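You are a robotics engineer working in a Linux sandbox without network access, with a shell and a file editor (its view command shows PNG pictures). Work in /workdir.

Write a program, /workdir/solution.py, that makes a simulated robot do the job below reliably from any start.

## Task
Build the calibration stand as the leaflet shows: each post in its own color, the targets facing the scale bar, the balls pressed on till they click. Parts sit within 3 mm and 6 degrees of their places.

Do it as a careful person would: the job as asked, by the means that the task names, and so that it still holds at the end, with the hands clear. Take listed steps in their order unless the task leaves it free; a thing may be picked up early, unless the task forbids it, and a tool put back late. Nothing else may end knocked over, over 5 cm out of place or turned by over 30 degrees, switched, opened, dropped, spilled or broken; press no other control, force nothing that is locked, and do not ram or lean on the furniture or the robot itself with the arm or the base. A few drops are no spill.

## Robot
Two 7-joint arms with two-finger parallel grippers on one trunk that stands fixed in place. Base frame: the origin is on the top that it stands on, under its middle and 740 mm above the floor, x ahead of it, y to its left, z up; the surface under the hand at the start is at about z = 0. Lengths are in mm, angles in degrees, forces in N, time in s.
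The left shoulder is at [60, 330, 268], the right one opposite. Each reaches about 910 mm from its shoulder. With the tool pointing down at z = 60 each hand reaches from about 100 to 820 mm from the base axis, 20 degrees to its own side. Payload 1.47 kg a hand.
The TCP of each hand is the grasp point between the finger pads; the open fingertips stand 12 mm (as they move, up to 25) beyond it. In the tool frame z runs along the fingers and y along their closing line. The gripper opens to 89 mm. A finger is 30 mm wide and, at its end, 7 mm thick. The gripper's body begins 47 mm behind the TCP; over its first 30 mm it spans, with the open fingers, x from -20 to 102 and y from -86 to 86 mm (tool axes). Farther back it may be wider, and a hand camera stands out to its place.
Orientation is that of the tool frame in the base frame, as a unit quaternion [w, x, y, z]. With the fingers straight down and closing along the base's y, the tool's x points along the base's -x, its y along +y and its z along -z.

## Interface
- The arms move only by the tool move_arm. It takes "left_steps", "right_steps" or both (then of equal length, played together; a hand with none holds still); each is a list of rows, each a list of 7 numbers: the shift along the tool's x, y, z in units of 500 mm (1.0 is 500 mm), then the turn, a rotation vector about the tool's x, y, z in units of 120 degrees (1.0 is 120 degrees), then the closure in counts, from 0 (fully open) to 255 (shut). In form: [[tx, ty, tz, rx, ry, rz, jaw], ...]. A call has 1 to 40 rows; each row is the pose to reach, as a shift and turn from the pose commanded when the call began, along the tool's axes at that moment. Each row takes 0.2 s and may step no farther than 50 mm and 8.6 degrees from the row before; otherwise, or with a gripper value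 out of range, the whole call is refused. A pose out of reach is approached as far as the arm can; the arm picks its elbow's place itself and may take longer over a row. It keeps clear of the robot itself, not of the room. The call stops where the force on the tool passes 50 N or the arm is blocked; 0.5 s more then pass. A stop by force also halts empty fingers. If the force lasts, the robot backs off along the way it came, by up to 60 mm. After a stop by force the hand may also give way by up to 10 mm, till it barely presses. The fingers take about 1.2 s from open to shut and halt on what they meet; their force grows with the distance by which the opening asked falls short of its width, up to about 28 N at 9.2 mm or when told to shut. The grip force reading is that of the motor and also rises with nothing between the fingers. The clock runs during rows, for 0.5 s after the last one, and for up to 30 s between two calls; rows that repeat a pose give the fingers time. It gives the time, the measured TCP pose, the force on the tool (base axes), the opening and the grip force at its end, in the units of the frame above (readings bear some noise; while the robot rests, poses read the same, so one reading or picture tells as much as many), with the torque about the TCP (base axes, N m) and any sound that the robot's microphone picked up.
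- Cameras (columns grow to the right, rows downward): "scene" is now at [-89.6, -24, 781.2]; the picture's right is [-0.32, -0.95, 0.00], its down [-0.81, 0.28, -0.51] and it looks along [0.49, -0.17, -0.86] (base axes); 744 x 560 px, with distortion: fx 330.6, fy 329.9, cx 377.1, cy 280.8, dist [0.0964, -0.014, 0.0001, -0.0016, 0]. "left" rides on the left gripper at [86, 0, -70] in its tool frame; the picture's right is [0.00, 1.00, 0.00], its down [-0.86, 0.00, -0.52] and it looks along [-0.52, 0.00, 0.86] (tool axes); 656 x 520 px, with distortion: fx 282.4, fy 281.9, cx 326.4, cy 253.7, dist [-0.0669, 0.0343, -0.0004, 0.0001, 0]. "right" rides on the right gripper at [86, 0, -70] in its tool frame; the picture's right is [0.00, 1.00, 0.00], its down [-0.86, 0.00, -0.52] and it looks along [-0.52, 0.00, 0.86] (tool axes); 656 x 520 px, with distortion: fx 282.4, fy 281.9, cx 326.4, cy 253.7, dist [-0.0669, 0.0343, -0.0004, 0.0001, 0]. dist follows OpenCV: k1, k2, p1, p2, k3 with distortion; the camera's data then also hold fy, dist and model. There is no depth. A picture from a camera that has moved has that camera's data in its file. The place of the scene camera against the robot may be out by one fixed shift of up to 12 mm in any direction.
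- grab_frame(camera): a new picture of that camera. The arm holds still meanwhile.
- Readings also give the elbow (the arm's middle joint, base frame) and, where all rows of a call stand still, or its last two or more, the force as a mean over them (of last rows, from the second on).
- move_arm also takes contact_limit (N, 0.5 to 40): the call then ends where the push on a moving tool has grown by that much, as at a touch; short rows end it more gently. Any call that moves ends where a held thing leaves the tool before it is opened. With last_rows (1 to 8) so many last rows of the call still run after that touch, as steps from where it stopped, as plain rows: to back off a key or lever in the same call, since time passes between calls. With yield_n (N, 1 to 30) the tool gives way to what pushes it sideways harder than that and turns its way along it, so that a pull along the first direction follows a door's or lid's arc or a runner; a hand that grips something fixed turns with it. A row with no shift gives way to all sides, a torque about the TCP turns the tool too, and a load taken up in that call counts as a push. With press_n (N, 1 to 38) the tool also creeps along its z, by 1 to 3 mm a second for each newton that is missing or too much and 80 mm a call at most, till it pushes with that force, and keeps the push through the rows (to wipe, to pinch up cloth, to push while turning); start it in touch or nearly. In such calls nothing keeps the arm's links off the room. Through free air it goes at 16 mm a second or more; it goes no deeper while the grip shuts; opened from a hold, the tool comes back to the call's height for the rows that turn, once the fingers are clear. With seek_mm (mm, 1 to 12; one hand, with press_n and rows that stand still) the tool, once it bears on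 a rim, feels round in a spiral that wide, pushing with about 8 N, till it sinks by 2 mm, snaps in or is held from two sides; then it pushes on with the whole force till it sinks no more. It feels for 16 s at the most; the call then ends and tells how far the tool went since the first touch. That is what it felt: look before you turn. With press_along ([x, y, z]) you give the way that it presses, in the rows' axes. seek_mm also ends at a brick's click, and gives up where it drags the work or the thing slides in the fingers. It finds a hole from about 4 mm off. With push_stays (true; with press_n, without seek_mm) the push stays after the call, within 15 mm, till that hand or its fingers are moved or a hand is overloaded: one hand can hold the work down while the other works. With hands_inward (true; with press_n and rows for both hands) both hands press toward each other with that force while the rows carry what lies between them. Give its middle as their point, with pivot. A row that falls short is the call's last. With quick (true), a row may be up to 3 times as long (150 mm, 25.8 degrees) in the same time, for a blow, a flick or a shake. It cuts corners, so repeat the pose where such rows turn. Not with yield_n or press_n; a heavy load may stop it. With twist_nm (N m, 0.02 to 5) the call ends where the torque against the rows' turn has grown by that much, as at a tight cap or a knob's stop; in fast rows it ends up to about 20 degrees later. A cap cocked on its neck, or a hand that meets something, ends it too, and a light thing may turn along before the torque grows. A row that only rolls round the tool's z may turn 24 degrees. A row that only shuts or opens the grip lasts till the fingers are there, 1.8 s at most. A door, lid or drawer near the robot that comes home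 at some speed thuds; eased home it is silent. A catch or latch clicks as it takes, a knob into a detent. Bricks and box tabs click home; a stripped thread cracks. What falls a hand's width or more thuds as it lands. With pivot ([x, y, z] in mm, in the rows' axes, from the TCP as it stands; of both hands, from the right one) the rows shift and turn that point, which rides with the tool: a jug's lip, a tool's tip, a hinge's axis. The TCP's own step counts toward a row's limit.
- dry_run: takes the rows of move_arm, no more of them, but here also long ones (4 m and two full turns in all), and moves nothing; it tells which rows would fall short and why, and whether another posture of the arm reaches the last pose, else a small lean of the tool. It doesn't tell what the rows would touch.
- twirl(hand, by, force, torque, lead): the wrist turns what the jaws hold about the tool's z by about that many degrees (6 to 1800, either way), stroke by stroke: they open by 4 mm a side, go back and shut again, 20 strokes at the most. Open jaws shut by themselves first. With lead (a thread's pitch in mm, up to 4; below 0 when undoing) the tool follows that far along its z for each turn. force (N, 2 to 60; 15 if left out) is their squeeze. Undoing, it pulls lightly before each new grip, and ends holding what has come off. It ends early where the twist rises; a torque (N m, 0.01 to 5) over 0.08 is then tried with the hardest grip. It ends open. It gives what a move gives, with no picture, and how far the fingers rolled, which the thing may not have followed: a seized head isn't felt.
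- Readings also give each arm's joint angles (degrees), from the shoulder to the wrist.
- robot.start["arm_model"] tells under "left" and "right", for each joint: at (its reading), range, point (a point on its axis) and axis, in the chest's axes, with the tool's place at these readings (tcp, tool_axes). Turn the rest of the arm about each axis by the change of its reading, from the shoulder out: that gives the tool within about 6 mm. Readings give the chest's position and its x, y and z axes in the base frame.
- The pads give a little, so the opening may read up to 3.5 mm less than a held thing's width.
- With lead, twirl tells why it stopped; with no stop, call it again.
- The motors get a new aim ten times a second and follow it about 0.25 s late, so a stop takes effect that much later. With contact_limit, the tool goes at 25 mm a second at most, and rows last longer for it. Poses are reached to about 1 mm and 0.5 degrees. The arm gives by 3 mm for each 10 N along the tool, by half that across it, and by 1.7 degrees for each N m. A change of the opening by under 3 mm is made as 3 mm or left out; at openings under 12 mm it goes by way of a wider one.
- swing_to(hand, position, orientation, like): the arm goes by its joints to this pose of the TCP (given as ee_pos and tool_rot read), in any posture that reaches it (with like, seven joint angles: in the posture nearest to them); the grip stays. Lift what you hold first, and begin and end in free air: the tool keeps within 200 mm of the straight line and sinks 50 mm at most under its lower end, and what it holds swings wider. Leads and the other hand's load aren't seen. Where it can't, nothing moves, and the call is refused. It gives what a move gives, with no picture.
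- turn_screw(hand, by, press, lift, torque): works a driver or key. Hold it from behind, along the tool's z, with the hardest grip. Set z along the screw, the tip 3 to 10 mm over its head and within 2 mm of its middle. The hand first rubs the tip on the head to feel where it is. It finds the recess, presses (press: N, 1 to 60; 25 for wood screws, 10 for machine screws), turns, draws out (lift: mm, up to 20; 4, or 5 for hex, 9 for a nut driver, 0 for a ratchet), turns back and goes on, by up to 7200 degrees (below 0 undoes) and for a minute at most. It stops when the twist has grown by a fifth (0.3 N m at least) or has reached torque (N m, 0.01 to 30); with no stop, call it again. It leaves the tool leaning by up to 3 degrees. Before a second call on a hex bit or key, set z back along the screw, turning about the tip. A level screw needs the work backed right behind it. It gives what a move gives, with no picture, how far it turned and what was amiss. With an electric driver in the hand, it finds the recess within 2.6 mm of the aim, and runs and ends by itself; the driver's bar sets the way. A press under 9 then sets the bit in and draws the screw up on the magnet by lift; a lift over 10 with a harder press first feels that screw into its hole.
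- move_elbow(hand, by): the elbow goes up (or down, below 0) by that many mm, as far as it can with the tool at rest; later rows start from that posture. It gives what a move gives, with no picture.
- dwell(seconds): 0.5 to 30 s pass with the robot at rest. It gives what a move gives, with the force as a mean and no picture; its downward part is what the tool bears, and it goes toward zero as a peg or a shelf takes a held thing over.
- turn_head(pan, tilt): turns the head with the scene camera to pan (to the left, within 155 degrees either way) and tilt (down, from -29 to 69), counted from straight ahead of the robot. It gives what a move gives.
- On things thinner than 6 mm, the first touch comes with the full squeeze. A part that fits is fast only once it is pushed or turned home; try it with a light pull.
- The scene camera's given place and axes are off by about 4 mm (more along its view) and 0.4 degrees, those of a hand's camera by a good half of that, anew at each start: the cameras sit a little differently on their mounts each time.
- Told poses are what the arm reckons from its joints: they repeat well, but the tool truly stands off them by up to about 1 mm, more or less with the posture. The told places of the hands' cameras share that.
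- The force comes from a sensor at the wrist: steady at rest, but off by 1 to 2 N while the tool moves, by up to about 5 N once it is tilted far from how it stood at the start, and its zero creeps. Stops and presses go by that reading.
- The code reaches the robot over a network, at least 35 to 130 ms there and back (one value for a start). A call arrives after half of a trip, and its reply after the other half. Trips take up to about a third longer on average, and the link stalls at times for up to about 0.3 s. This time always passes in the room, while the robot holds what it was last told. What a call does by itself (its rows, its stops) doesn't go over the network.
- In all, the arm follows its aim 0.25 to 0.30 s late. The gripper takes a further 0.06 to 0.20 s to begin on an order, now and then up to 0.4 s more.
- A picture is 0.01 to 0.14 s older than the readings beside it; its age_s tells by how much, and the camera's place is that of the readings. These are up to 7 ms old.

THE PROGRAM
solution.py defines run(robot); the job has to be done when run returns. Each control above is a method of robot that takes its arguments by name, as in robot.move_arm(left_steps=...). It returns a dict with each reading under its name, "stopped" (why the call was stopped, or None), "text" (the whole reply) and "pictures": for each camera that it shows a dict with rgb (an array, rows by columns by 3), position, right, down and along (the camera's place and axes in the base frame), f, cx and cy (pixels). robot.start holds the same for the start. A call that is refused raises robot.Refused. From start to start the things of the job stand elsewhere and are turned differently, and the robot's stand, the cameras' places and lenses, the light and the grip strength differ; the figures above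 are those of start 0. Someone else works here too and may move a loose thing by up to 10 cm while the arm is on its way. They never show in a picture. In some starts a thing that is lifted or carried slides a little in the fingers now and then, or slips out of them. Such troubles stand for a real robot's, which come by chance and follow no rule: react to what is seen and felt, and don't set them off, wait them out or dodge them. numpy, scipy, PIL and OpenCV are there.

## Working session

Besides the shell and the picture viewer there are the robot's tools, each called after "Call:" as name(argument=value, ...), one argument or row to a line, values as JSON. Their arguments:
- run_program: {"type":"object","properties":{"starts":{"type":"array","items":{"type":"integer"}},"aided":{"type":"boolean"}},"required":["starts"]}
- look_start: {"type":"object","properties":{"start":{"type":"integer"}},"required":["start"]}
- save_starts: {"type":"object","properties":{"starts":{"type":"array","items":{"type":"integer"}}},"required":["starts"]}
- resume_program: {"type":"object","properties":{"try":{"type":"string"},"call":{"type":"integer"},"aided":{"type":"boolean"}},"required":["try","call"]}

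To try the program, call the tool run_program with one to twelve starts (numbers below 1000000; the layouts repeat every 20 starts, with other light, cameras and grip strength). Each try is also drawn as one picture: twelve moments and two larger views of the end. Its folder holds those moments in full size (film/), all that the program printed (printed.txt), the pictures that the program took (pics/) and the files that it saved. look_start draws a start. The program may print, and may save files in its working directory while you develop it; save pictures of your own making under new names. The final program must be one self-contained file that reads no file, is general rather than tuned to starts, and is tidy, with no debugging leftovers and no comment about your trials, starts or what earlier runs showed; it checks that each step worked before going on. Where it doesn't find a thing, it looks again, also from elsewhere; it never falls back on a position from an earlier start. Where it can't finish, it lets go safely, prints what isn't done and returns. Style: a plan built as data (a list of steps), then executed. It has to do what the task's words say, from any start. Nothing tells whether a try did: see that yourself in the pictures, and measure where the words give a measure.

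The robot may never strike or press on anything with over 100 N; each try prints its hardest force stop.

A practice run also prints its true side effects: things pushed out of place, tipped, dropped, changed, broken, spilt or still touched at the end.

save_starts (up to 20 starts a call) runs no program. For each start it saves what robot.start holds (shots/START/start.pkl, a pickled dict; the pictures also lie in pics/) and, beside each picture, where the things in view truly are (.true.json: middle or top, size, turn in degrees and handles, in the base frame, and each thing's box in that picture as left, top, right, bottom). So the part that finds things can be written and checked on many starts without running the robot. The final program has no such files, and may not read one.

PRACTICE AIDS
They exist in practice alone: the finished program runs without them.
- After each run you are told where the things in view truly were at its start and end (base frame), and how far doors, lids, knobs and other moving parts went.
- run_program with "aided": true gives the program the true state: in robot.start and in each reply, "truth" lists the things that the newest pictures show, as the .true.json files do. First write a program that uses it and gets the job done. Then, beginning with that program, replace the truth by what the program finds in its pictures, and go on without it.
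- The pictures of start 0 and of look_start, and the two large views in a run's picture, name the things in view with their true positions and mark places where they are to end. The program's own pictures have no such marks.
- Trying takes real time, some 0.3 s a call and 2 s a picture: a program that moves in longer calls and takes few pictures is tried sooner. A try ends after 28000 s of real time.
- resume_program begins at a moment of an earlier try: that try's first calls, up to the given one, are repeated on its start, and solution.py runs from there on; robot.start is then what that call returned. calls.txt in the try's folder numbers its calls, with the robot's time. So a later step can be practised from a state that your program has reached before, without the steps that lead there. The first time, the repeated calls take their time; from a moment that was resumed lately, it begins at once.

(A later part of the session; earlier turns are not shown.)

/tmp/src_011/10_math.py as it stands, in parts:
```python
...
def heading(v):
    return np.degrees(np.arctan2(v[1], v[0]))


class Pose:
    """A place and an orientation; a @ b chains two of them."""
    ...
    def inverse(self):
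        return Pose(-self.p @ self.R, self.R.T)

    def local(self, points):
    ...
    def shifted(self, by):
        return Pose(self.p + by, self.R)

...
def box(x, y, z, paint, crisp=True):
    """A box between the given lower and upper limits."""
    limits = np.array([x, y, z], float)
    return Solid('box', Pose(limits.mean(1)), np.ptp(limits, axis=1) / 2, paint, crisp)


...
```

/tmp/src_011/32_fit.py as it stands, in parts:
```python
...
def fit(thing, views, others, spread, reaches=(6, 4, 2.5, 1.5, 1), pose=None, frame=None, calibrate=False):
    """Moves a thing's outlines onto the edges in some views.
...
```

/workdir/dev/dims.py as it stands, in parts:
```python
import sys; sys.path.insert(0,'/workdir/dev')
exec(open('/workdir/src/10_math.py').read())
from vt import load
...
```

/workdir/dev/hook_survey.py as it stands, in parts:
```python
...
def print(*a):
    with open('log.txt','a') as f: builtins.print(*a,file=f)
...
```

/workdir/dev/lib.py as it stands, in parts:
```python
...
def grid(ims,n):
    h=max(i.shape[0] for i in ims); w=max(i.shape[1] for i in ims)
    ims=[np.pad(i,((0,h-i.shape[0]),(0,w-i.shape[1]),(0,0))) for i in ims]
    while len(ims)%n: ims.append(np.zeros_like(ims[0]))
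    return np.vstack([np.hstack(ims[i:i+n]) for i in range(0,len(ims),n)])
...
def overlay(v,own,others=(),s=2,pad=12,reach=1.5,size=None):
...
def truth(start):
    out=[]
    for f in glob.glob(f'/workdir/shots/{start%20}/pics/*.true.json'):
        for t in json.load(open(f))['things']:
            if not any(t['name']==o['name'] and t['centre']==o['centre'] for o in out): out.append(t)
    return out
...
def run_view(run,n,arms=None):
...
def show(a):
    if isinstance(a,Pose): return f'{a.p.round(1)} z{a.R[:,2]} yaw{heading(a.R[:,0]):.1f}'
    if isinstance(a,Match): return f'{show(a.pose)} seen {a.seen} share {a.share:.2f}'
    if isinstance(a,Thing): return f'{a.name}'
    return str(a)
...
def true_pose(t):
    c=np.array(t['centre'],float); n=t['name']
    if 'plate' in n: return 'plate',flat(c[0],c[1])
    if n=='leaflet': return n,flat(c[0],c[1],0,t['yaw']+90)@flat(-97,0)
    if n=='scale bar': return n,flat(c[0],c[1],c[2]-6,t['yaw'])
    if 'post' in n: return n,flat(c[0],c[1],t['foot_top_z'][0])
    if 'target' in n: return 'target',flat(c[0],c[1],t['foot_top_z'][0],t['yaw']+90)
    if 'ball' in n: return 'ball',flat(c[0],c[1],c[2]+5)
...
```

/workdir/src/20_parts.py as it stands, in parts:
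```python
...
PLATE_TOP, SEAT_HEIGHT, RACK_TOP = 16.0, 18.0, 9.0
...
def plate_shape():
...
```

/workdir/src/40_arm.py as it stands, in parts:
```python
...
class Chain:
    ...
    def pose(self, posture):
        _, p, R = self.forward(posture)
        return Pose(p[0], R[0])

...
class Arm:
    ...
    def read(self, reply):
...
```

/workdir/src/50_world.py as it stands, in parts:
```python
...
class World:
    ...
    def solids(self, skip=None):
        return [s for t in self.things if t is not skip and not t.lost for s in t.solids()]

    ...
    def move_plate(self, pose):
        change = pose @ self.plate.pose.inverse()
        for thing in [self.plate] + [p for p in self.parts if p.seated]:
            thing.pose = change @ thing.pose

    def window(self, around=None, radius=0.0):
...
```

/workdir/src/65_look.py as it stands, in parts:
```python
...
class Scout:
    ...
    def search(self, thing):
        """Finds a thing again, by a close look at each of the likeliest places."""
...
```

```bash
cd /workdir && python3 - <<'EOF'
import glob,re,numpy as np
for d in sorted(glob.glob('runs/01[0125]_*')):
    L=[l for l in open(d+'/log.txt') if l.startswith('sight plate')]
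    s=np.array([[float(x) for x in re.search(r'seen (\d+) share (\S+)',l).groups()] for l in L])
    if len(s): print(d,len(s),np.sort(s[:,1])[:6],np.median(s[:,1]), 'seen min',s[:,0].min())
EOF
grep -h -A4 "^insert" runs/01[0125]_*/log.txt | grep -B2 -A2 "^again" | grep "^insert\|^again\|^seek" | cut -c1-80 | head -80
```

```text
runs/010_start21 19 [0.51 0.67 0.72 0.72 0.73 0.79] 0.87 seen min 321.0
runs/010_start22 19 [0.71 0.73 0.78 0.78 0.79 0.81] 0.85 seen min 337.0
runs/010_start23 19 [0.75 0.76 0.82 0.83 0.83 0.85] 0.89 seen min 290.0
runs/010_start25 4 [0.76 0.83 0.87 0.93] 0.85 seen min 483.0
runs/010_start26 19 [0.66 0.68 0.75 0.78 0.81 0.83] 0.87 seen min 332.0
runs/010_start27 19 [0.69 0.71 0.75 0.78 0.78 0.8 ] 0.87 seen min 293.0
runs/010_start28 19 [0.72 0.75 0.76 0.76 0.77 0.78] 0.85 seen min 335.0
runs/010_start29 19 [0.63 0.66 0.72 0.73 0.74 0.75] 0.84 seen min 296.0
runs/011_start25 21 [0.67 0.74 0.75 0.77 0.78 0.79] 0.83 seen min 290.0
runs/011_start33 25 [0.72 0.81 0.82 0.85 0.88 0.88] 0.92 seen min 214.0
runs/011_start34 19 [0.77 0.78 0.81 0.82 0.85 0.86] 0.89 seen min 348.0
runs/011_start37 1 [0.85] 0.85 seen min 482.0
runs/011_start39 19 [0.72 0.74 0.82 0.82 0.83 0.85] 0.87 seen min 302.0
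runs/012_start31 28 [0.69 0.79 0.8  0.82 0.83 0.85] 0.89 seen min 284.0
runs/012_start37 6 [0.77 0.88 0.89 0.92 0.94 0.95] 0.905 seen min 475.0
runs/012_start40 28 [0.8  0.8  0.81 0.82 0.82 0.83] 0.905 seen min 339.0
runs/012_start41 28 [0.73 0.76 0.76 0.83 0.85 0.85] 0.89 seen min 129.0
runs/012_start42 28 [0.76 0.81 0.83 0.83 0.83 0.84] 0.91 seen min 334.0
runs/012_start43 28 [0.8  0.81 0.83 0.84 0.85 0.85] 0.935 seen min 249.0
runs/012_start44 26 [0.76 0.79 0.8  0.82 0.84 0.85] 0.895 seen min 102.0
runs/012_start45 28 [0.73 0.74 0.75 0.85 0.86 0.87] 0.91 seen min 408.0
runs/015_start37 52 [0. 0. 0. 0. 0. 0.] 0.9 seen min 0.0
runs/015_start46 87 [0. 0. 0. 0. 0. 0.] 0.0 seen min 0.0
runs/015_start49 28 [0.44 0.53 0.55 0.55 0.55 0.56] 0.73 seen min 287.0
runs/015_start52 15 [0.4  0.44 0.47 0.48 0.49 0.5 ] 0.51 seen min 482.0
runs/015_start53 28 [0.79 0.81 0.81 0.82 0.84 0.84] 0.9 seen min 386.0
runs/015_start57 28 [0.53 0.54 0.62 0.69 0.71 0.72] 0.87 seen min 258.0
runs/015_start61 28 [0.73 0.85 0.86 0.86 0.87 0.87] 0.91 seen min 330.0
runs/015_start63 28 [0.61 0.74 0.8  0.82 0.83 0.83] 0.895 seen min 187.0
insert [-0.18  0.48 12.49] [-0.9  0.2  0.5] 
again [-0.08  0.68 12.39] [-0.8  0.5  0.6] 
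seek [-2.68  1.38 -0.61] [-0.2 -1.2  0.6] 
insert [-0.48 -0.36 17.82] [-0.2  0.1  1.3] 
again [ 0.02 -1.16 17.62] [-0.1  0.6 -0.2] 
seek [ 0.22  2.94 -1.48] [0.  0.5 2.2] 
insert [ 0.21  0.1  16.08] [ 0.5 -0.6 -1.4] 
again [ 0.11 -0.   -0.22] [-0.5 -0.3  0.5] 
insert [ 0.22 -0.46 19.7 ] [-0.1  0.6 -0.1] 
again [ 0.32 -0.46 19.8 ] [-0.2  0.3  0.1] 
seek [ 0.02 -0.46  0.6 ] [-0.2  0.9  0.3] 
insert [-0.6  -0.32 10.27] [-0.6  0.3 -0.1] 
again [-0.9  -0.42 -0.43] [-1.   0.3  0.3] 
insert [-0.23 -0.78  3.68] [-0.1  0.3  1. ] 
again [ 0.67 -0.58  3.68] [0.  0.5 0.9] 
seek [-0.23 -0.98  3.28] [0.5 0.2 7. ] 
insert [-0.15  0.3  17.11] [ 0.  -0.5 -1.4] 
again [ 0.25  0.2  -0.19] [-0.2 -0.8 -0.7] 
insert [ 0.48  0.34 18.34] [0.1 0.3 0.7] 
again [ 0.48  0.34 18.24] [0.1 0.4 0.7] 
seek [-0.22  0.34 -0.96] [ 0.3 -0.2  1.4] 
insert [ 0.25 -0.56  9.34] [-0.8  0.3  0.9] 
again [ 0.05 -0.56  9.24] [-0.8  0.   0.8] 
seek [3.05 2.84 1.24] [-1.2  0.1  2.6] 
insert [ 0.01 -0.68  9.57] [-1.3 -0.6  1.6] 
again [-0.29 -0.78  9.67] [-1.2 -0.7  1.6] 
seek [ 1.41 -4.58  1.27] [-1.3 -0.3  3.1] 
insert [ 0.17 -1.19 18.14] [-0.1 -0.4  0.3] 
again [ 0.17 -0.99 18.24] [-0.2 -0.2 -0.3] 
seek [-0.03  1.41 -0.96] [-0.2 -0.1  0. ] 
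insert [-0.81 -0.15 10.35] [-2.   0.6  1.1] 
again [-0.81 -0.05  9.85] [-3.4  0.4  0.8] 
seek [-0.51 -0.65 -0.95] [-1.6  4.3 10.8] 
insert [ 0.37  0.4  17.62] [-0.5 -0.1 -0.4] 
again [ 0.37  0.1  -0.58] [-0.2  0.9 -0.2] 
insert [ 0.19 -0.38 16.82] [ 0.3  0.1 -1.1] 
again [ 0.29 -0.08 -0.18] [0.1 0.  0.2] 
insert [-1.04  0.3  19.64] [-1.1  0.3  0.2] 
again [ 0.06 -0.3  20.04] [-1.3  1.   1.9] 
seek [-1.24 -0.3  -0.26] [-0.9  0.6  0.9] 
insert [-0.42 -0.15 21.32] [-0.5  0.8  0.6] 
again [-0.12 -0.45 21.52] [0.  0.4 0.5] 
seek [-2.32 -0.05  0.82] [0.9 0.5 1.1] 
insert [ 0.08  0.13 10.18] [ 0.6 -0.2  0.8] 
again [ 0.58  0.63 10.08] [0.2 0.1 0. ] 
seek [0.58 1.73 9.98] [-0.2 -0.2  8.4] 
insert [ 0.63  0.66 10.14] [ 0.5 -0.1  0.9] 
again [ 0.43  0.16 10.04] [ 0.4 -0.1  0.7] 
seek [-0.57  2.46  9.84] [ 0.6 -0.3  7.2] 
insert [0.51 0.58 9.7 ] [ 0.3 -0.1  0.9] 
again [0.51 0.58 9.8 ] [0.2 0.1 0.8] 
seek [0.31 0.28 9.7 ] [0.1 0.1 6.7] 
insert [0.72 0.49 8.64] [-0.3  0.3  0. ] 
again [0.72 0.49 8.64] [-0.2  0.3  0.5] 
seek [0.82 1.59 8.34] [-0.4  0.2  7.8] 
insert [0.2  0.93 8.63] [0.  0.1 0.6] 
again [0.2  1.13 8.63] [0.  0.3 0.6] 
seek [0.1  2.53 8.43] [ 0.1 -0.4  8. ] 
insert [0.65 1.   8.47] [-0.1  0.4  0.1] 
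again [1.55 0.4  8.37] [-0.3  0.1  0.3] 
seek [1.35 0.7  8.17] [0.1 0.4 7.9] 
insert [0.12 0.15 8.53] [0.1 0.1 0.6] 
again [ 0.22 -0.35  8.53] [-0.1  0.4  0.2] 
seek [ 0.02 -0.15  8.33] [0.3 0.2 6.4] 
insert [1.06 0.68 8.63] [0.  0.2 1. ] 
again [0.56 0.18 8.63] [-0.1  0.6  0.4] 
seek [0.96 1.08 8.53] [-0.5  0.2  8.1] 
insert [-0.15  1.22  8.63] [-0.1  0.4  0.5] 
again [0.05 0.72 8.63] [-0.1  0.3  0.3] 
seek [-0.25  2.22  8.53] [-0.3 -0.1  6.7] 
insert [0.24 0.94 8.59] [-0.5 -0.2  0.8] 
again [0.04 0.64 8.59] [-0.1 -0.1  0.6] 
seek [-0.06  2.14  8.59] [-0.7 -0.2  6.8] 
insert [0.38 0.23 8.78] [-0.4 -0.1  0.4] 
again [ 0.58 -0.07  8.78] [-0.7  0.1  0.2] 
seek [ 0.08 -0.17  8.28] [-0.5  0.2  8.1] 
insert [0.05 0.47 8.83] [-0.2  0.3  0.5] 
again [-0.15  0.77  8.83] [-0.1  0.   0.8] 
seek [0.05 0.47 8.73] [0.  0.4 6.4] 
insert [0.61 1.07 8.29] [-1.1  0.6  0.2] 
```

```bash
cd /workdir && export OMP_NUM_THREADS=1 OPENBLAS_NUM_THREADS=1 && python3 - <<'EOF'
p='src/50_world.py'; s=open(p).read()
s=s.replace('''        change = pose @ self.plate.pose.inverse()
        for thing in [self.plate] + [p for p in self.parts if p.seated]:
            thing.pose = change @ thing.pose
''','''        """Moves the plate, and with it the parts that sit on it."""
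        for part in self.parts:
            if part.seated:
                part.pose = pose @ self.plate.pose.inverse() @ part.pose
        self.plate.pose = pose
''')
open(p,'w').write(s)
p='src/10_math.py'; s=open(p).read()
s=s.replace('''        return Pose(-self.p @ self.R, self.R.T)
''','''        back = np.linalg.inv(self.R)
        return Pose(-back @ self.p, back)
''')
open(p,'w').write(s)
EOF
./build.sh; cat dev/lib.py; grep "^sight plate\|^insert\|^seek\|^carry" runs/015_start49/log.txt | cut -c1-140
```

```text
2092 solution.py
import sys,glob,pickle,json,time,types
for f in sorted(glob.glob('/workdir/src/*.py')): exec(compile(open(f).read(),f,'exec'))
np.set_printoptions(precision=2,suppress=True,linewidth=170)
CAMERA_MOUNT = Pose((86, 0, -70), spin(Y, -31.1) @ spin(Z, 90))
class FakeArm:
    def __init__(s,side): s.side=side; s.camera_error=np.zeros(6); s.calibrated=False
def load_views(path,arms=None):
    arms=arms or {s:FakeArm(s) for s in ('left','right')}; out=[]
    for d in pickle.load(open(path,'rb')):
        v=View.__new__(View); v.__dict__.update(d); v.arm=arms[d['arm']]; v.told=Pose(*d['told']); v.tool=Pose(*d['tool']); v.told=v.tool@CAMERA_MOUNT if 'mount' not in d else v.told
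        v.rgb=d['rgb'].astype(np.float32); v.fingers=finger_solids(v.opening); v.robot_range=np.where(v.hidden,0,np.inf).astype(np.float32); out.append(v)
    return out
def bgr(v,mask=False):
    im=np.clip(v.rgb[...,::-1],0,255).astype(np.uint8).copy()
    if mask:
        m=np.isfinite(v.robot_range)
        cs,_=cv2.findContours(m.astype(np.uint8),cv2.RETR_LIST,cv2.CHAIN_APPROX_NONE); cv2.drawContours(im,cs,-1,(255,0,255),1)
    return im
def grid(ims,n):
    h=max(i.shape[0] for i in ims); w=max(i.shape[1] for i in ims)
    ims=[np.pad(i,((0,h-i.shape[0]),(0,w-i.shape[1]),(0,0))) for i in ims]
    while len(ims)%n: ims.append(np.zeros_like(ims[0]))
    return np.vstack([np.hstack(ims[i:i+n]) for i in range(0,len(ims),n)])
def old_view(run,name,arms):
    o=pickle.load(open(f'/workdir/runs/{run}/{name}.pkl','rb')); side,p=list(o['pictures'].items())[0]
    v=View.__new__(View); v.arm=arms[side]
    U,_,Vt=np.linalg.svd(np.array([p['right'],p['down'],p['along']]).T); v.told=Pose(p['position'],U@Vt)
    v.focal=np.array([p['f'],p['fy']]); v.centre=np.array([p['cx'],p['cy']]); v.lens=np.array(p['dist'],float); v.rgb=p['rgb'].astype(np.float32)
    v.tool=v.told@CAMERA_MOUNT.inverse(); v.opening=88.9; v.fingers=finger_solids(88.9)
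    v.hidden=np.zeros(v.rgb.shape[:2],bool); v.hidden[440:]=True; v.hidden[370:,:200]=True; v.hidden[370:,450:]=True; v.balance(); v.o=o
    return v
def overlay(v,own,others=(),s=2,pad=12,reach=1.5,size=None):
    f=find_edges(v,own,list(others),reach)
    if f is None: return np.zeros((10,10,3),np.uint8)
    P,n,off,plain=f; uv=v.pixels(P)
    allp=v.pixels(np.vstack([q.outline(v.pose.p,3)[0] for q in own]))
    lo=np.clip(allp.min(0).astype(int)-pad,0,[600,480]); hi=np.clip(allp.max(0).astype(int)+pad,lo+10,[656,520])
    if size: s=size/max(hi-lo)
    im=cv2.resize((255*np.clip(v.rgb[lo[1]:hi[1],lo[0]:hi[0],::-1]/255,0,1)**.75).astype(np.uint8),None,fx=s,fy=s,interpolation=cv2.INTER_CUBIC)
    for a,o,p in zip(((uv-lo+.5)*s-.5).round().astype(int),off,plain):
        cv2.circle(im,tuple(int(b) for b in a),1,(0,255,0) if abs(o)<1.2 and p>.15 else (0,0,255),-1)
    return im
def truth(start):
    out=[]
    for f in glob.glob(f'/workdir/shots/{start%20}/pics/*.true.json'):
        for t in json.load(open(f))['things']:
            if not any(t['name']==o['name'] and t['centre']==o['centre'] for o in out): out.append(t)
    return out
def rundir(run): return glob.glob(f'/workdir/runs/*{run}')[0]
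def run_view(run,n,arms=None):
    d=pickle.load(open(f'{rundir(run)}/view{n:03d}.pkl','rb')); v=View.__new__(View); v.__dict__.update(d)
    v.arm=arms[d['arm']] if arms else FakeArm(d['arm'])
    if not arms: v.arm.camera_error=d['error']
    v.told=Pose(*d['told']); v.tool=Pose(*d['tool']); v.rgb=cv2.imdecode(d['jpg'],-1).astype(np.float32)*d['gain']; v.fingers=finger_solids(v.opening)
    r=cv2.imdecode(d['robot_range'],-1); v.robot_range=np.where(r==255,np.inf,r*4.).astype(np.float32)
    w=World(); w.table=Solid('box',Pose(d['table'][0]),d['table'][1],'wood')
    for t,(p,lost,seated) in zip(w.things,d['world']): t.pose=p and Pose(*p); t.lost=lost or not p; t.seated=None if seated is None else PLAN[seated]
    w.unseen=[]; v.w=w; v.load=None if d['load'] is None else w.things[d['load']]
    return v
def numbers(run): return sorted(int(f[-7:-4]) for f in glob.glob(f'{rundir(run)}/view*.pkl'))
def show(a):
    if isinstance(a,Pose): return f'{a.p.round(1)} z{a.R[:,2]} yaw{heading(a.R[:,0]):.1f}'
    if isinstance(a,Match): return f'{show(a.pose)} seen {a.seen} share {a.share:.2f}'
    if isinstance(a,Thing): return f'{a.name}'
    return str(a)
VERBOSE=False
def note(*a):
    if VERBOSE: print(*[show(x) for x in a])
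def true_pose(t):
    c=np.array(t['centre'],float); n=t['name']
    if 'plate' in n: return 'plate',flat(c[0],c[1])
    if n=='leaflet': return n,flat(c[0],c[1],0,t['yaw']+90)@flat(-97,0)
    if n=='scale bar': return n,flat(c[0],c[1],c[2]-6,t['yaw'])
    if 'post' in n: return n,flat(c[0],c[1],t['foot_top_z'][0])
    if 'target' in n: return 'target',flat(c[0],c[1],t['foot_top_z'][0],t['yaw']+90)
    if 'ball' in n: return 'ball',flat(c[0],c[1],c[2]+5)
def replay(run,k):
    rec=pickle.load(open(f'{rundir(run)}/finds.pkl','rb'))[k]; arms={s:FakeArm(s) for s in('left','right')}
    for s,e in rec['errors'].items(): arms[s].camera_error=e
    V=[run_view(run,n,arms) for n in rec['views']]; w=World(); w.table=Solid('box',Pose(rec['table'][0]),rec['table'][1],'wood')
    for t,(p,lost,seated) in zip(w.things,rec['world']): t.pose=p and Pose(*p); t.lost=lost; t.seated=None if seated is None else PLAN[seated]
    return w,[w.things[i] for i in rec['things']],V,rec
carry scale bar on its pins left [  87.1 -119.1   26.6] z[ 0.  0. -1.] yaw-79.7 [177.   10.1  44.5] z[ 0. -0. -1.] yaw90.1 5.3 
sight plate #101 [225.5  50.4  -0.7] z[-0.  0.  1.] yaw0.1 seen 479 share 0.89   moved [ 0.3  0.3 -0.6] [0. 0. 0.]
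sight plate #103 [225.3  50.4  -0.7] z[-0.  0.  1.] yaw0.1 seen 615 share 0.74   moved [-0.1  0.   0. ] [0. 0. 0.]
insert [ 0.24 -0.35  0.53] [0.3 0.6 0.3] 
sight plate #107 [225.3  50.6  -0.7] z[-0. -0.  1.] yaw0.1 seen 615 share 0.80   moved [-0.1  0.2 -0. ] [0. 0. 0.]
carry target in the right slot, facing the bar left [212.  344.8  69.4] z[-0.21 -0.   -0.98] yaw0.6 [219.1   2.6  77.8] z[-0.21 -0.   -0.98]
sight plate #124 [223.6  50.1  -0.5] z[-0. -0.  1.] yaw0.1 seen 632 share 0.70   moved [-1.6 -0.5  0.2] [ 0.   0.  -0.1]
sight plate #126 [223.4  50.2  -0.1] z[-0. -0.  1.] yaw0.1 seen 675 share 0.65   moved [-0.3  0.   0.4] [ 0.  -0.   0.1]
insert [ 0.75  0.17 -0.24] [0.3 0.2 0.1] 
sight plate #130 [224.4  49.8  -0.1] z[-0. -0.  1.] yaw-0.1 seen 603 share 0.84   moved [ 1.  -0.4 -0. ] [-0.   0.  -0.2]
carry target in the left slot, facing the bar left [211.6 265.5  67.9] z[-0.21  0.   -0.98] yaw0.4 [218.2  97.7  78.4] z[-0.21  0.   -0.98] 
sight plate #143 [223.8  50.1  -0.3] z[-0. -0.  1.] yaw0.2 seen 579 share 0.76   moved [-0.5  0.4 -0.2] [0.  0.  0.2]
sight plate #145 [223.8  50.1  -0.4] z[-0. -0.  1.] yaw0.0 seen 624 share 0.66   moved [-0.  -0.1 -0.1] [-0.   0.  -0.1]
insert [ 0.93 -1.08 12.11] [ 1.7 -0.1  0.5] 
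seek [ 2.83 -0.38 -0.39] [ 1.  -0.3  0.8] 
sight plate #151 [223.3  50.6  -0.6] z[-0. -0.  1.] yaw0.0 seen 553 share 0.72   moved [-0.6  0.5 -0.1] [-0.  0.  0.]
carry yellow post in its socket left [280.1 245.2 127.4] z[ 0.  0. -1.] yaw-0.0 [263.1  50.6 136.4] z[-0.  0. -1.] yaw0.0 0.9 
sight plate #167 [225.3  49.9  -0.5] z[-0. -0.  1.] yaw0.0 seen 421 share 0.82   moved [ 2.  -0.6  0.1] [ 0. -0. -0.]
sight plate #169 [225.3  49.9  -0.5] z[-0. -0.  1.] yaw0.2 seen 458 share 0.84   moved [-0.  -0.1  0. ] [ 0.  -0.   0.2]
insert [ 1.13 -0.56  0.65] [-0.2  0.7  4.1] 
sight plate #173 [225.4  49.7  -0.4] z[-0. -0.  1.] yaw0.1 seen 423 share 0.84   moved [ 0.1 -0.2  0. ] [ 0.  -0.  -0.2]
carry blue post in its socket left [281.  365.9  97.7] z[-0.15 -0.15 -0.98] yaw45.0 [261.7 -34.9 106.4] z[-0.2  -0.06 -0.98] yaw18.1 1.9 
sight plate #193 [225.1  49.8  -0.6] z[-0. -0.  1.] yaw0.1 seen 396 share 0.78   moved [-0.3  0.2 -0.1] [-0.   0.   0.1]
sight plate #195 [227.3  49.8  -0.5] z[-0. -0.  1.] yaw0.2 seen 394 share 0.55   moved [ 2.2 -0.   0.1] [0.  0.  0.1]
insert [-0.65 -0.   18.86] [-0.1  0.4 -0.2] 
seek [-6.05  1.   -1.44] [ 0.9 -7.5  4.9] 
sight plate #201 [227.1  49.8  -0.4] z[-0. -0.  1.] yaw-0.2 seen 407 share 0.56   moved [-0.2 -0.   0.1] [ 0.   0.  -0.4]
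carry red post in its socket left [281.1 304.2  67.8] z[-0.18  0.1  -0.98] yaw-30.0 [263.6 135.   76.5] z[-0.2  -0.06 -0.98] yaw17.4 2.1 
sight plate #215 [227.7  49.7  -0.2] z[-0. -0.  1.] yaw-0.1 seen 412 share 0.56   moved [ 0.6 -0.   0.1] [-0.  -0.   0.1]
sight plate #217 [228.   49.8  -0.2] z[-0. -0.  1.] yaw-0.2 seen 447 share 0.53   moved [0.3 0.1 0. ] [-0.   0.  -0.1]
insert [ 0.71 -0.59 21.68] [0.4 0.1 0.4] 
seek [-3.19  0.41 -0.42] [-0.2  0.4  0.8] 
sight plate #223 [227.8  49.5  -0.1] z[-0. -0.  1.] yaw-0.1 seen 398 share 0.55   moved [-0.2 -0.3  0.1] [-0.   0.   0.1]
carry ball pressed on the red post left [358.2 -58.1  39.9] z[-0.  0. -1.] yaw75.0 [262.8 134.5 128. ] z[ 0.  0. -1.] yaw11.4 0.3 
sight plate #242 [228.2  50.4  -0.3] z[-0. -0.  1.] yaw-0.1 seen 361 share 0.55   moved [ 0.4  0.8 -0.1] [ 0.  0. -0.]
sight plate #244 [228.1  49.6  -0.3] z[-0. -0.  1.] yaw-0.0 seen 371 share 0.56   moved [-0.1 -0.7 -0. ] [0. 0. 0.]
insert [0.07 0.39 0.97] [0.3 0.2 1.1] 
sight plate #251 [227.6  49.8  -0.2] z[-0. -0.  1.] yaw-0.2 seen 354 share 0.60   moved [-0.5  0.1  0. ] [-0.  -0.  -0.1]
carry ball pressed on the blue post right [ 186.3 -108.6   39.9] z[ 0. -0. -1.] yaw75.0 [262.2 -35.4 157.9] z[ 0.  0. -1.] yaw18.9 2.2 
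carry ball pressed on the blue post right [ 113.2 -125.    39.8] z[-0.05 -0.2  -0.98] yaw75.0 [263.5 -33.5 157.6] z[-0.12 -0.17 -0.98] yaw55
sight plate #289 [226.8  50.4  -0.1] z[-0. -0.  1.] yaw0.6 seen 288 share 0.56   moved [-0.8  0.7  0.1] [0.  0.  0.7]
sight plate #291 [227.2  50.1  -0.1] z[-0. -0.  1.] yaw0.0 seen 287 share 0.44   moved [ 0.3 -0.3  0. ] [-0.  -0.  -0.5]
insert [0.55 0.37 1.56] [ 0.3 -0.2  0.8] 
sight plate #298 [224.8  49.8  -0.1] z[-0. -0.  1.] yaw-0.5 seen 318 share 0.84   moved [-2.4 -0.3 -0. ] [-0.  -0.  -0.5]
carry ball pressed on the yellow post right [ 411.6 -300.8   40. ] z[-0. -0. -1.] yaw-60.0 [264.5  49.4 188. ] z[ 0.  0. -1.] yaw57.2 0.4 
sight plate #315 [224.1  49.9  -0. ] z[-0. -0.  1.] yaw-0.2 seen 360 share 0.90   moved [-0.6  0.1  0.1] [0.  0.  0.3]
sight plate #317 [224.3  50.5   0. ] z[-0. -0.  1.] yaw-0.2 seen 320 share 0.85   moved [0.1 0.5 0. ] [-0. -0. -0.]
insert [0.51 0.5  1.63] [ 0.1 -0.2  0.7] 
sight plate #324 [224.1  50.1   0.1] z[-0. -0.  1.] yaw-0.2 seen 329 share 0.90   moved [-0.2 -0.4  0.1] [ 0.  0. -0.]
sight plate #332 [224.6  49.9  -0. ] z[-0. -0.  1.] yaw-0.2 seen 968 share 0.88   moved [ 0.5 -0.2 -0.2] [-0.  0.  0.]
```

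```bash
cd /workdir && export OMP_NUM_THREADS=1 OPENBLAS_NUM_THREADS=1 && cat > dev/plate_test.py <<'EOF'
exec(open('/workdir/dev/lib.py').read())
ims=[]
for run,n in (('015_start49',195),('015_start49',217),('015_start49',126),('015_start49',291),('015_start52',112),('015_start52',142)):
    v=run_view(run,n); P=v.w.plate; S=v.w.solids(P); sp=(3,3,.3,.05,.05,.7)
    t=time.time(); m=fit(P,[v],S,sp,(4,2.5,1.5,1)); print(run,n,'from',show(P.pose),'\n  plain',show(m),round(time.time()-t,2))
    for j in ((4,0),(-4,0),(0,4),(0,-4),(4,4),(-4,4),(4,-4),(-4,-4)):
        print('   ',j,show(fit(P,[v],S,sp,(4,2.5,1.5,1),P.pose.shifted((*j,0)))))
    ims.append(overlay(v,P.solids(m.pose),S,size=620,pad=20))
cv2.imwrite('v/a.png',grid(ims[:1]+ims[2:3]+ims[4:5],3))
EOF
python3 dev/plate_test.py
```

```text
015_start49 195 from [225.1  49.8  -0.6] z[-0. -0.  1.] yaw0.1 
  plain [227.3  49.8  -0.5] z[-0. -0.  1.] yaw0.2 seen 394 share 0.55 0.06
    (4, 0) [227.3  49.8  -0.4] z[-0. -0.  1.] yaw0.2 seen 394 share 0.55
    (-4, 0) [221.   49.8  -0.5] z[-0. -0.  1.] yaw0.1 seen 362 share 0.56
    (0, 4) [227.3  54.   -0.6] z[-0. -0.  1.] yaw0.2 seen 376 share 0.34
    (0, -4) [227.4  46.3  -0.6] z[-0. -0.  1.] yaw0.2 seen 411 share 0.34
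    (4, 4) [227.3  54.   -0.6] z[-0. -0.  1.] yaw0.2 seen 377 share 0.34
    (-4, 4) [221.1  53.4  -0.6] z[-0. -0.  1.] yaw0.1 seen 342 share 0.39
    (4, -4) [227.3  49.8  -0.4] z[-0. -0.  1.] yaw0.2 seen 393 share 0.53
    (-4, -4) [221.   49.8  -0.5] z[-0. -0.  1.] yaw0.1 seen 362 share 0.57
015_start49 217 from [227.7  49.7  -0.2] z[-0. -0.  1.] yaw-0.1 
  plain [228.   49.8  -0.2] z[-0. -0.  1.] yaw-0.2 seen 447 share 0.53 0.08
    (4, 0) [228.   49.8  -0.2] z[-0. -0.  1.] yaw-0.2 seen 447 share 0.53
    (-4, 0) [224.8  49.9  -0.2] z[-0. -0.  1.] yaw-0.2 seen 438 share 0.68
    (0, 4) [227.9  51.6  -0.1] z[-0. -0.  1.] yaw-0.2 seen 447 share 0.43
    (0, -4) [228.   49.8  -0.2] z[-0. -0.  1.] yaw-0.2 seen 447 share 0.53
    (4, 4) [228.   49.8  -0.2] z[-0. -0.  1.] yaw-0.2 seen 447 share 0.53
    (-4, 4) [224.8  49.9  -0.2] z[-0. -0.  1.] yaw-0.2 seen 438 share 0.68
    (4, -4) [228.   49.8  -0.2] z[-0. -0.  1.] yaw-0.2 seen 445 share 0.53
    (-4, -4) [224.8  49.8  -0.2] z[-0. -0.  1.] yaw-0.2 seen 438 share 0.68
015_start49 126 from [223.6  50.1  -0.5] z[-0. -0.  1.] yaw0.1 
  plain [223.4  50.2  -0.1] z[-0. -0.  1.] yaw0.1 seen 675 share 0.65 0.07
    (4, 0) [226.9  50.2  -0.1] z[-0. -0.  1.] yaw0.1 seen 677 share 0.52
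    (-4, 0) [220.9  50.2  -0.1] z[-0. -0.  1.] yaw0.1 seen 672 share 0.47
    (0, 4) [223.4  50.2  -0.1] z[-0. -0.  1.] yaw0.1 seen 674 share 0.63
    (0, -4) [223.4  49.9  -0.4] z[-0. -0.  1.] yaw0.1 seen 673 share 0.60
    (4, 4) [226.9  51.7  -0.8] z[-0. -0.  1.] yaw0.2 seen 689 share 0.41
    (-4, 4) [221.5  51.9  -0.9] z[-0.  0.  1.] yaw-0.1 seen 665 share 0.30
    (4, -4) [227.   49.7  -0.7] z[-0. -0.  1.] yaw0.2 seen 694 share 0.47
    (-4, -4) [221.   49.7  -0.7] z[-0. -0.  1.] yaw0.1 seen 675 share 0.39
015_start49 291 from [226.8  50.4  -0.1] z[-0. -0.  1.] yaw0.6 
  plain [227.2  50.1  -0.1] z[-0. -0.  1.] yaw0.0 seen 287 share 0.44 0.04
    (4, 0) [227.6  50.1  -0.1] z[-0. -0.  1.] yaw0.2 seen 290 share 0.45
    (-4, 0) [223.6  49.9  -0.1] z[-0. -0.  1.] yaw-0.0 seen 342 share 0.76
    (0, 4) [226.2  52.6  -0.1] z[-0. -0.  1.] yaw1.9 seen 294 share 0.35
    (0, -4) [227.5  49.6  -0.2] z[-0. -0.  1.] yaw-0.0 seen 289 share 0.41
    (4, 4) [227.1  51.2  -0.1] z[-0. -0.  1.] yaw1.1 seen 288 share 0.37
    (-4, 4) [223.5  54.5  -0.1] z[-0. -0.  1.] yaw0.1 seen 329 share 0.46
    (4, -4) [228.6  49.9  -0.1] z[-0. -0.  1.] yaw-0.3 seen 290 share 0.40
    (-4, -4) [223.6  49.9  -0.1] z[-0. -0.  1.] yaw-0.0 seen 342 share 0.77
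015_start52 112 from [224.3 100.3   0.1] z[-0. -0.  1.] yaw0.0 
  plain [221.1 100.1   0. ] z[-0. -0.  1.] yaw0.4 seen 652 share 0.40 0.05
    (4, 0) [228.8 101.2  -0. ] z[-0. -0.  1.] yaw-0.4 seen 640 share 0.36
    (-4, 0) [220.4 100.1  -0. ] z[-0. -0.  1.] yaw-0.2 seen 655 share 0.55
    (0, 4) [220.4 104.9  -0.1] z[-0. -0.  1.] yaw-0.2 seen 646 share 0.86
    (0, -4) [220.6  95.4   0. ] z[-0. -0.  1.] yaw0.0 seen 650 share 0.40
    (4, 4) [228.9 105.1   0.1] z[-0. -0.  1.] yaw-0.4 seen 635 share 0.43
    (-4, 4) [220.4 104.9  -0.1] z[-0. -0.  1.] yaw-0.2 seen 646 share 0.86
    (4, -4) [228.8  96.8   0. ] z[-0. -0.  1.] yaw-0.4 seen 642 share 0.32
    (-4, -4) [220.3  95.7  -0. ] z[-0. -0.  1.] yaw-0.2 seen 651 share 0.51
015_start52 142 from [220.3 100.2  -0. ] z[-0. -0.  1.] yaw-0.2 
  plain [220.2  99.8  -0.1] z[-0. -0.  1.] yaw-0.2 seen 648 share 0.55 0.05
    (4, 0) [220.4  99.8  -0.1] z[-0. -0.  1.] yaw-0.0 seen 647 share 0.45
    (-4, 0) [217.3 102.9   0.1] z[-0. -0.  1.] yaw-1.8 seen 653 share 0.34
    (0, 4) [220.3 104.6  -0.1] z[ 0. -0.  1.] yaw-0.2 seen 641 share 0.87
    (0, -4) [220.2  96.   -0.1] z[-0. -0.  1.] yaw-0.2 seen 642 share 0.51
    (4, 4) [220.3 104.6  -0.1] z[ 0. -0.  1.] yaw-0.2 seen 641 share 0.87
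    (-4, 4) [220.2 104.6  -0.1] z[ 0. -0.  1.] yaw-0.2 seen 641 share 0.87
    (4, -4) [220.2  95.1  -0.1] z[-0. -0.  1.] yaw-0.2 seen 644 share 0.51
    (-4, -4) [218.9  97.8  -0.1] z[-0. -0.  1.] yaw-1.2 seen 644 share 0.30
```

View /workdir/v/a.png

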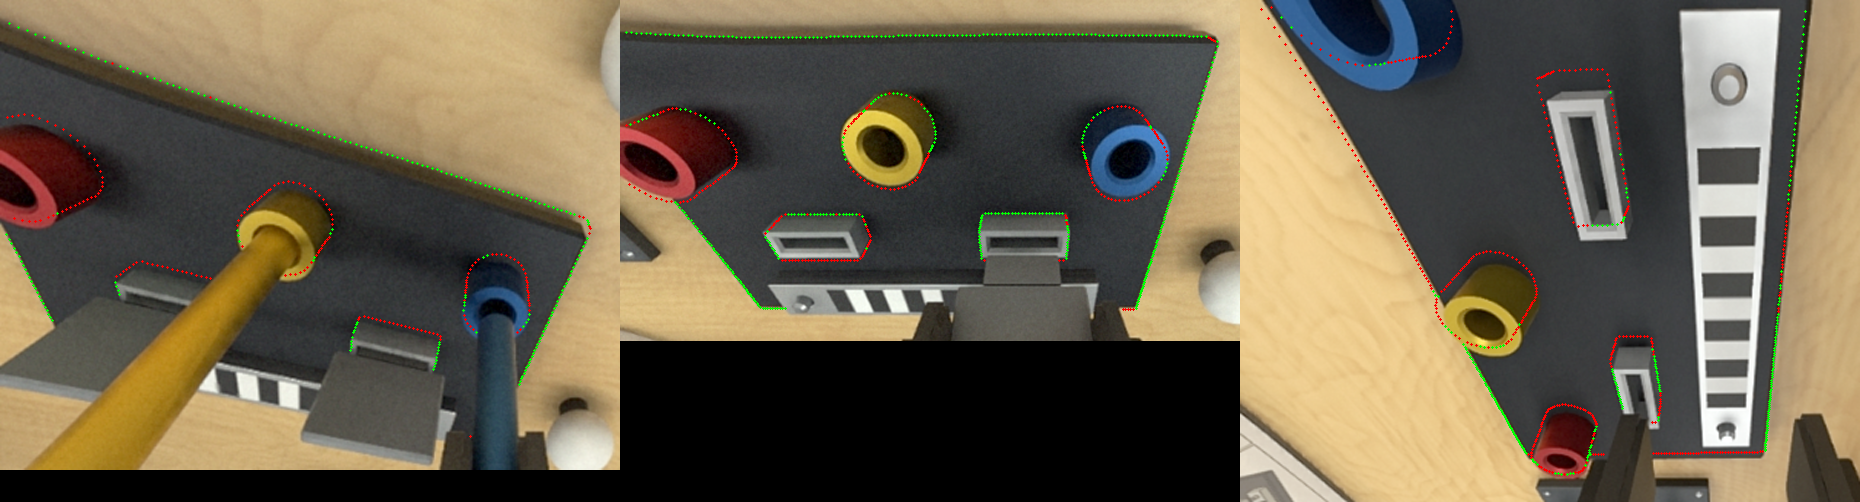

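```bash
cd /workdir && export OMP_NUM_THREADS=1 OPENBLAS_NUM_THREADS=1 && grep -n "crisp" src/*.py | head; cat > dev/plate_test.py <<'EOF'
exec(open('/workdir/dev/lib.py').read())
import re
old=plate_shape(); new=plate_shape()
new[0]=box((-69.7, 69.7), (-114.7, 114.7), (4, PLATE_TOP), 'black',False); new.append(box((-69.7, 69.7), (-114.7, 114.7), (PLATE_TOP,PLATE_TOP+.05), 'black'))
sp=(3,3,.3,.05,.05,.7); rng=np.random.default_rng(0); out={0:[],1:[]}
for d in sorted(glob.glob('runs/01[25]_*')):
    run=d.split('/')[-1]; st=int(run.split('start')[1])
    if run in('015_start52','015_start46','015_start37'): continue
    T=[true_pose(t)[1] for t in truth(st) if 'plate' in t['name']][0]
    ns=[int(re.search(r'#(\d+)',l).group(1)) for l in open(d+'/log.txt') if l.startswith('sight plate')][:-1]
    res={0:[],1:[]}
    for n in ns[:24]:
        v=run_view(run,n); P=v.w.plate; S=v.w.solids(P); start=T.shifted((*rng.normal(0,.7,2),0))
        for k,shape in enumerate((old,new)):
            P.shape=shape; m=fit(P,[v],S,sp,(4,2.5,1.5,1),start)
            res[k].append((*(m.pose.p-T.p)[:2],heading(m.pose.R[:,0]),m.share,m.seen))
    for k in res:
        a=np.array(res[k]); out[k].append(a); print(run if not k else ' '*len(run),'mean',a.mean(0),'sd',a.std(0)[:3],'max',np.abs(a).max(0)[:3],'minshare',a[:,3].min().round(2),a[:,4].min())
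for k in out: a=np.vstack(out[k]); print(k,np.sqrt((a**2).mean(0)))
EOF
python3 dev/plate_test.py
```

```text
src/10_math.py:107:    crisp: bool = True
src/10_math.py:110:        return Solid(self.kind, pose @ self.pose, self.half, self.paint, self.crisp)
src/10_math.py:173:def box(x, y, z, paint, crisp=True):
src/10_math.py:176:    return Solid('box', Pose(limits.mean(1)), np.ptp(limits, axis=1) / 2, paint, crisp)
src/10_math.py:179:def rod(x, y, z, radius, paint, crisp=True):
src/10_math.py:180:    return Solid('rod', Pose((x, y, np.mean(z))), np.array([radius, radius, np.ptp(z) / 2]), paint, crisp)
src/32_fit.py:17:    traced = [s.outline(eye, 2.5 / scale) if s.crisp else (np.zeros((0, 3)),) * 2 for s in own]
src/34_find.py:136:    codes = np.array([[PAINT_NAMES.index(paint)] for paint in sorted({s.paint for s in thing.shape if s.crisp})])
012_start31 mean [ -0.54  -0.13  -0.     0.88 469.79] sd [0.44 0.32 0.07] max [1.15 0.77 0.16] minshare 0.72 284.0
            mean [ -0.52  -0.16  -0.01   0.87 431.17] sd [0.43 0.3  0.09] max [1.16 0.76 0.25] minshare 0.71 261.0
012_start37 mean [ -0.36   0.2    0.01   0.88 528.6 ] sd [0.09 0.2  0.05] max [0.5 0.4 0.1] minshare 0.77 475.0
            mean [ -0.26   0.21   0.06   0.88 476.4 ] sd [0.1 0.2 0.1] max [0.39 0.41 0.21] minshare 0.77 342.0
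012_start40 mean [  0.05   0.69   0.09   0.88 504.33] sd [0.31 0.15 0.11] max [0.51 0.96 0.52] minshare 0.8 385.0
            mean [ -0.02   0.72   0.05   0.88 463.12] sd [0.28 0.16 0.1 ] max [0.48 1.   0.22] minshare 0.8 288.0
012_start41 mean [  0.64   0.22  -0.1    0.9  480.62] sd [0.34 0.28 0.06] max [1.25 0.79 0.17] minshare 0.72 271.0
            mean [  0.64   0.19  -0.11   0.91 418.  ] sd [0.33 0.32 0.09] max [1.25 0.79 0.27] minshare 0.68 204.0
012_start42 mean [ -0.35  -0.39   0.02   0.9  499.29] sd [0.26 0.18 0.12] max [0.89 0.67 0.25] minshare 0.77 334.0
            mean [ -0.32  -0.39   0.02   0.91 467.92] sd [0.27 0.18 0.12] max [0.89 0.67 0.25] minshare 0.81 250.0
012_start43 mean [ -0.16   0.12  -0.01   0.9  477.58] sd [0.34 0.23 0.07] max [0.75 0.55 0.13] minshare 0.77 303.0
            mean [ -0.24   0.05  -0.03   0.9  428.75] sd [0.28 0.23 0.09] max [0.75 0.51 0.32] minshare 0.79 289.0
012_start44 mean [ -0.23  -0.43   0.1    0.88 439.71] sd [0.24 0.48 0.07] max [0.87 1.11 0.21] minshare 0.76 102.0
            mean [ -0.25  -0.37   0.09   0.89 407.38] sd [0.23 0.48 0.08] max [0.89 1.13 0.21] minshare 0.78 102.0
012_start45 mean [ -0.11  -0.32   0.37   0.9  502.58] sd [0.42 0.84 0.18] max [0.86 1.48 0.6 ] minshare 0.74 442.0
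            mean [ -0.19  -0.33   0.39   0.91 461.58] sd [0.41 0.85 0.13] max [1.04 1.49 0.59] minshare 0.77 299.0
015_start49 mean [ -0.03   0.02  -0.04   0.77 467.  ] sd [0.92 0.34 0.19] max [2.46 0.84 0.61] minshare 0.5 303.0
            mean [ -0.06   0.01  -0.05   0.85 371.71] sd [0.26 0.3  0.19] max [0.58 0.7  0.46] minshare 0.67 250.0
015_start53 mean [  0.11  -0.07  -0.02   0.87 496.75] sd [0.21 0.25 0.06] max [0.55 0.49 0.16] minshare 0.78 386.0
            mean [  0.12  -0.09  -0.01   0.87 473.17] sd [0.21 0.29 0.07] max [0.55 0.66 0.16] minshare 0.78 351.0
015_start57 mean [  0.22  -0.66   0.07   0.8  439.54] sd [0.49 0.3  0.14] max [1.58 1.15 0.41] minshare 0.53 257.0
            mean [  0.28  -0.75   0.09   0.83 361.62] sd [0.31 0.31 0.12] max [1.04 1.27 0.3 ] minshare 0.67 192.0
015_start61 mean [ -0.23  -0.21   0.01   0.89 500.  ] sd [0.45 0.29 0.07] max [1.2  0.74 0.2 ] minshare 0.73 338.0
            mean [ -0.31  -0.22   0.01   0.9  466.75] sd [0.33 0.3  0.09] max [1.04 0.75 0.2 ] minshare 0.73 287.0
015_start63 mean [ -0.09  -0.49   0.01   0.9  426.83] sd [0.32 0.44 0.18] max [0.8  1.17 0.41] minshare 0.8 286.0
            mean [ -0.08  -0.42  -0.02   0.9  365.5 ] sd [0.26 0.42 0.19] max [0.68 1.18 0.38] minshare 0.8 225.0
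0 [  0.52   0.54   0.17   0.88 484.46]
1 [  0.43   0.54   0.17   0.89 439.62]
```

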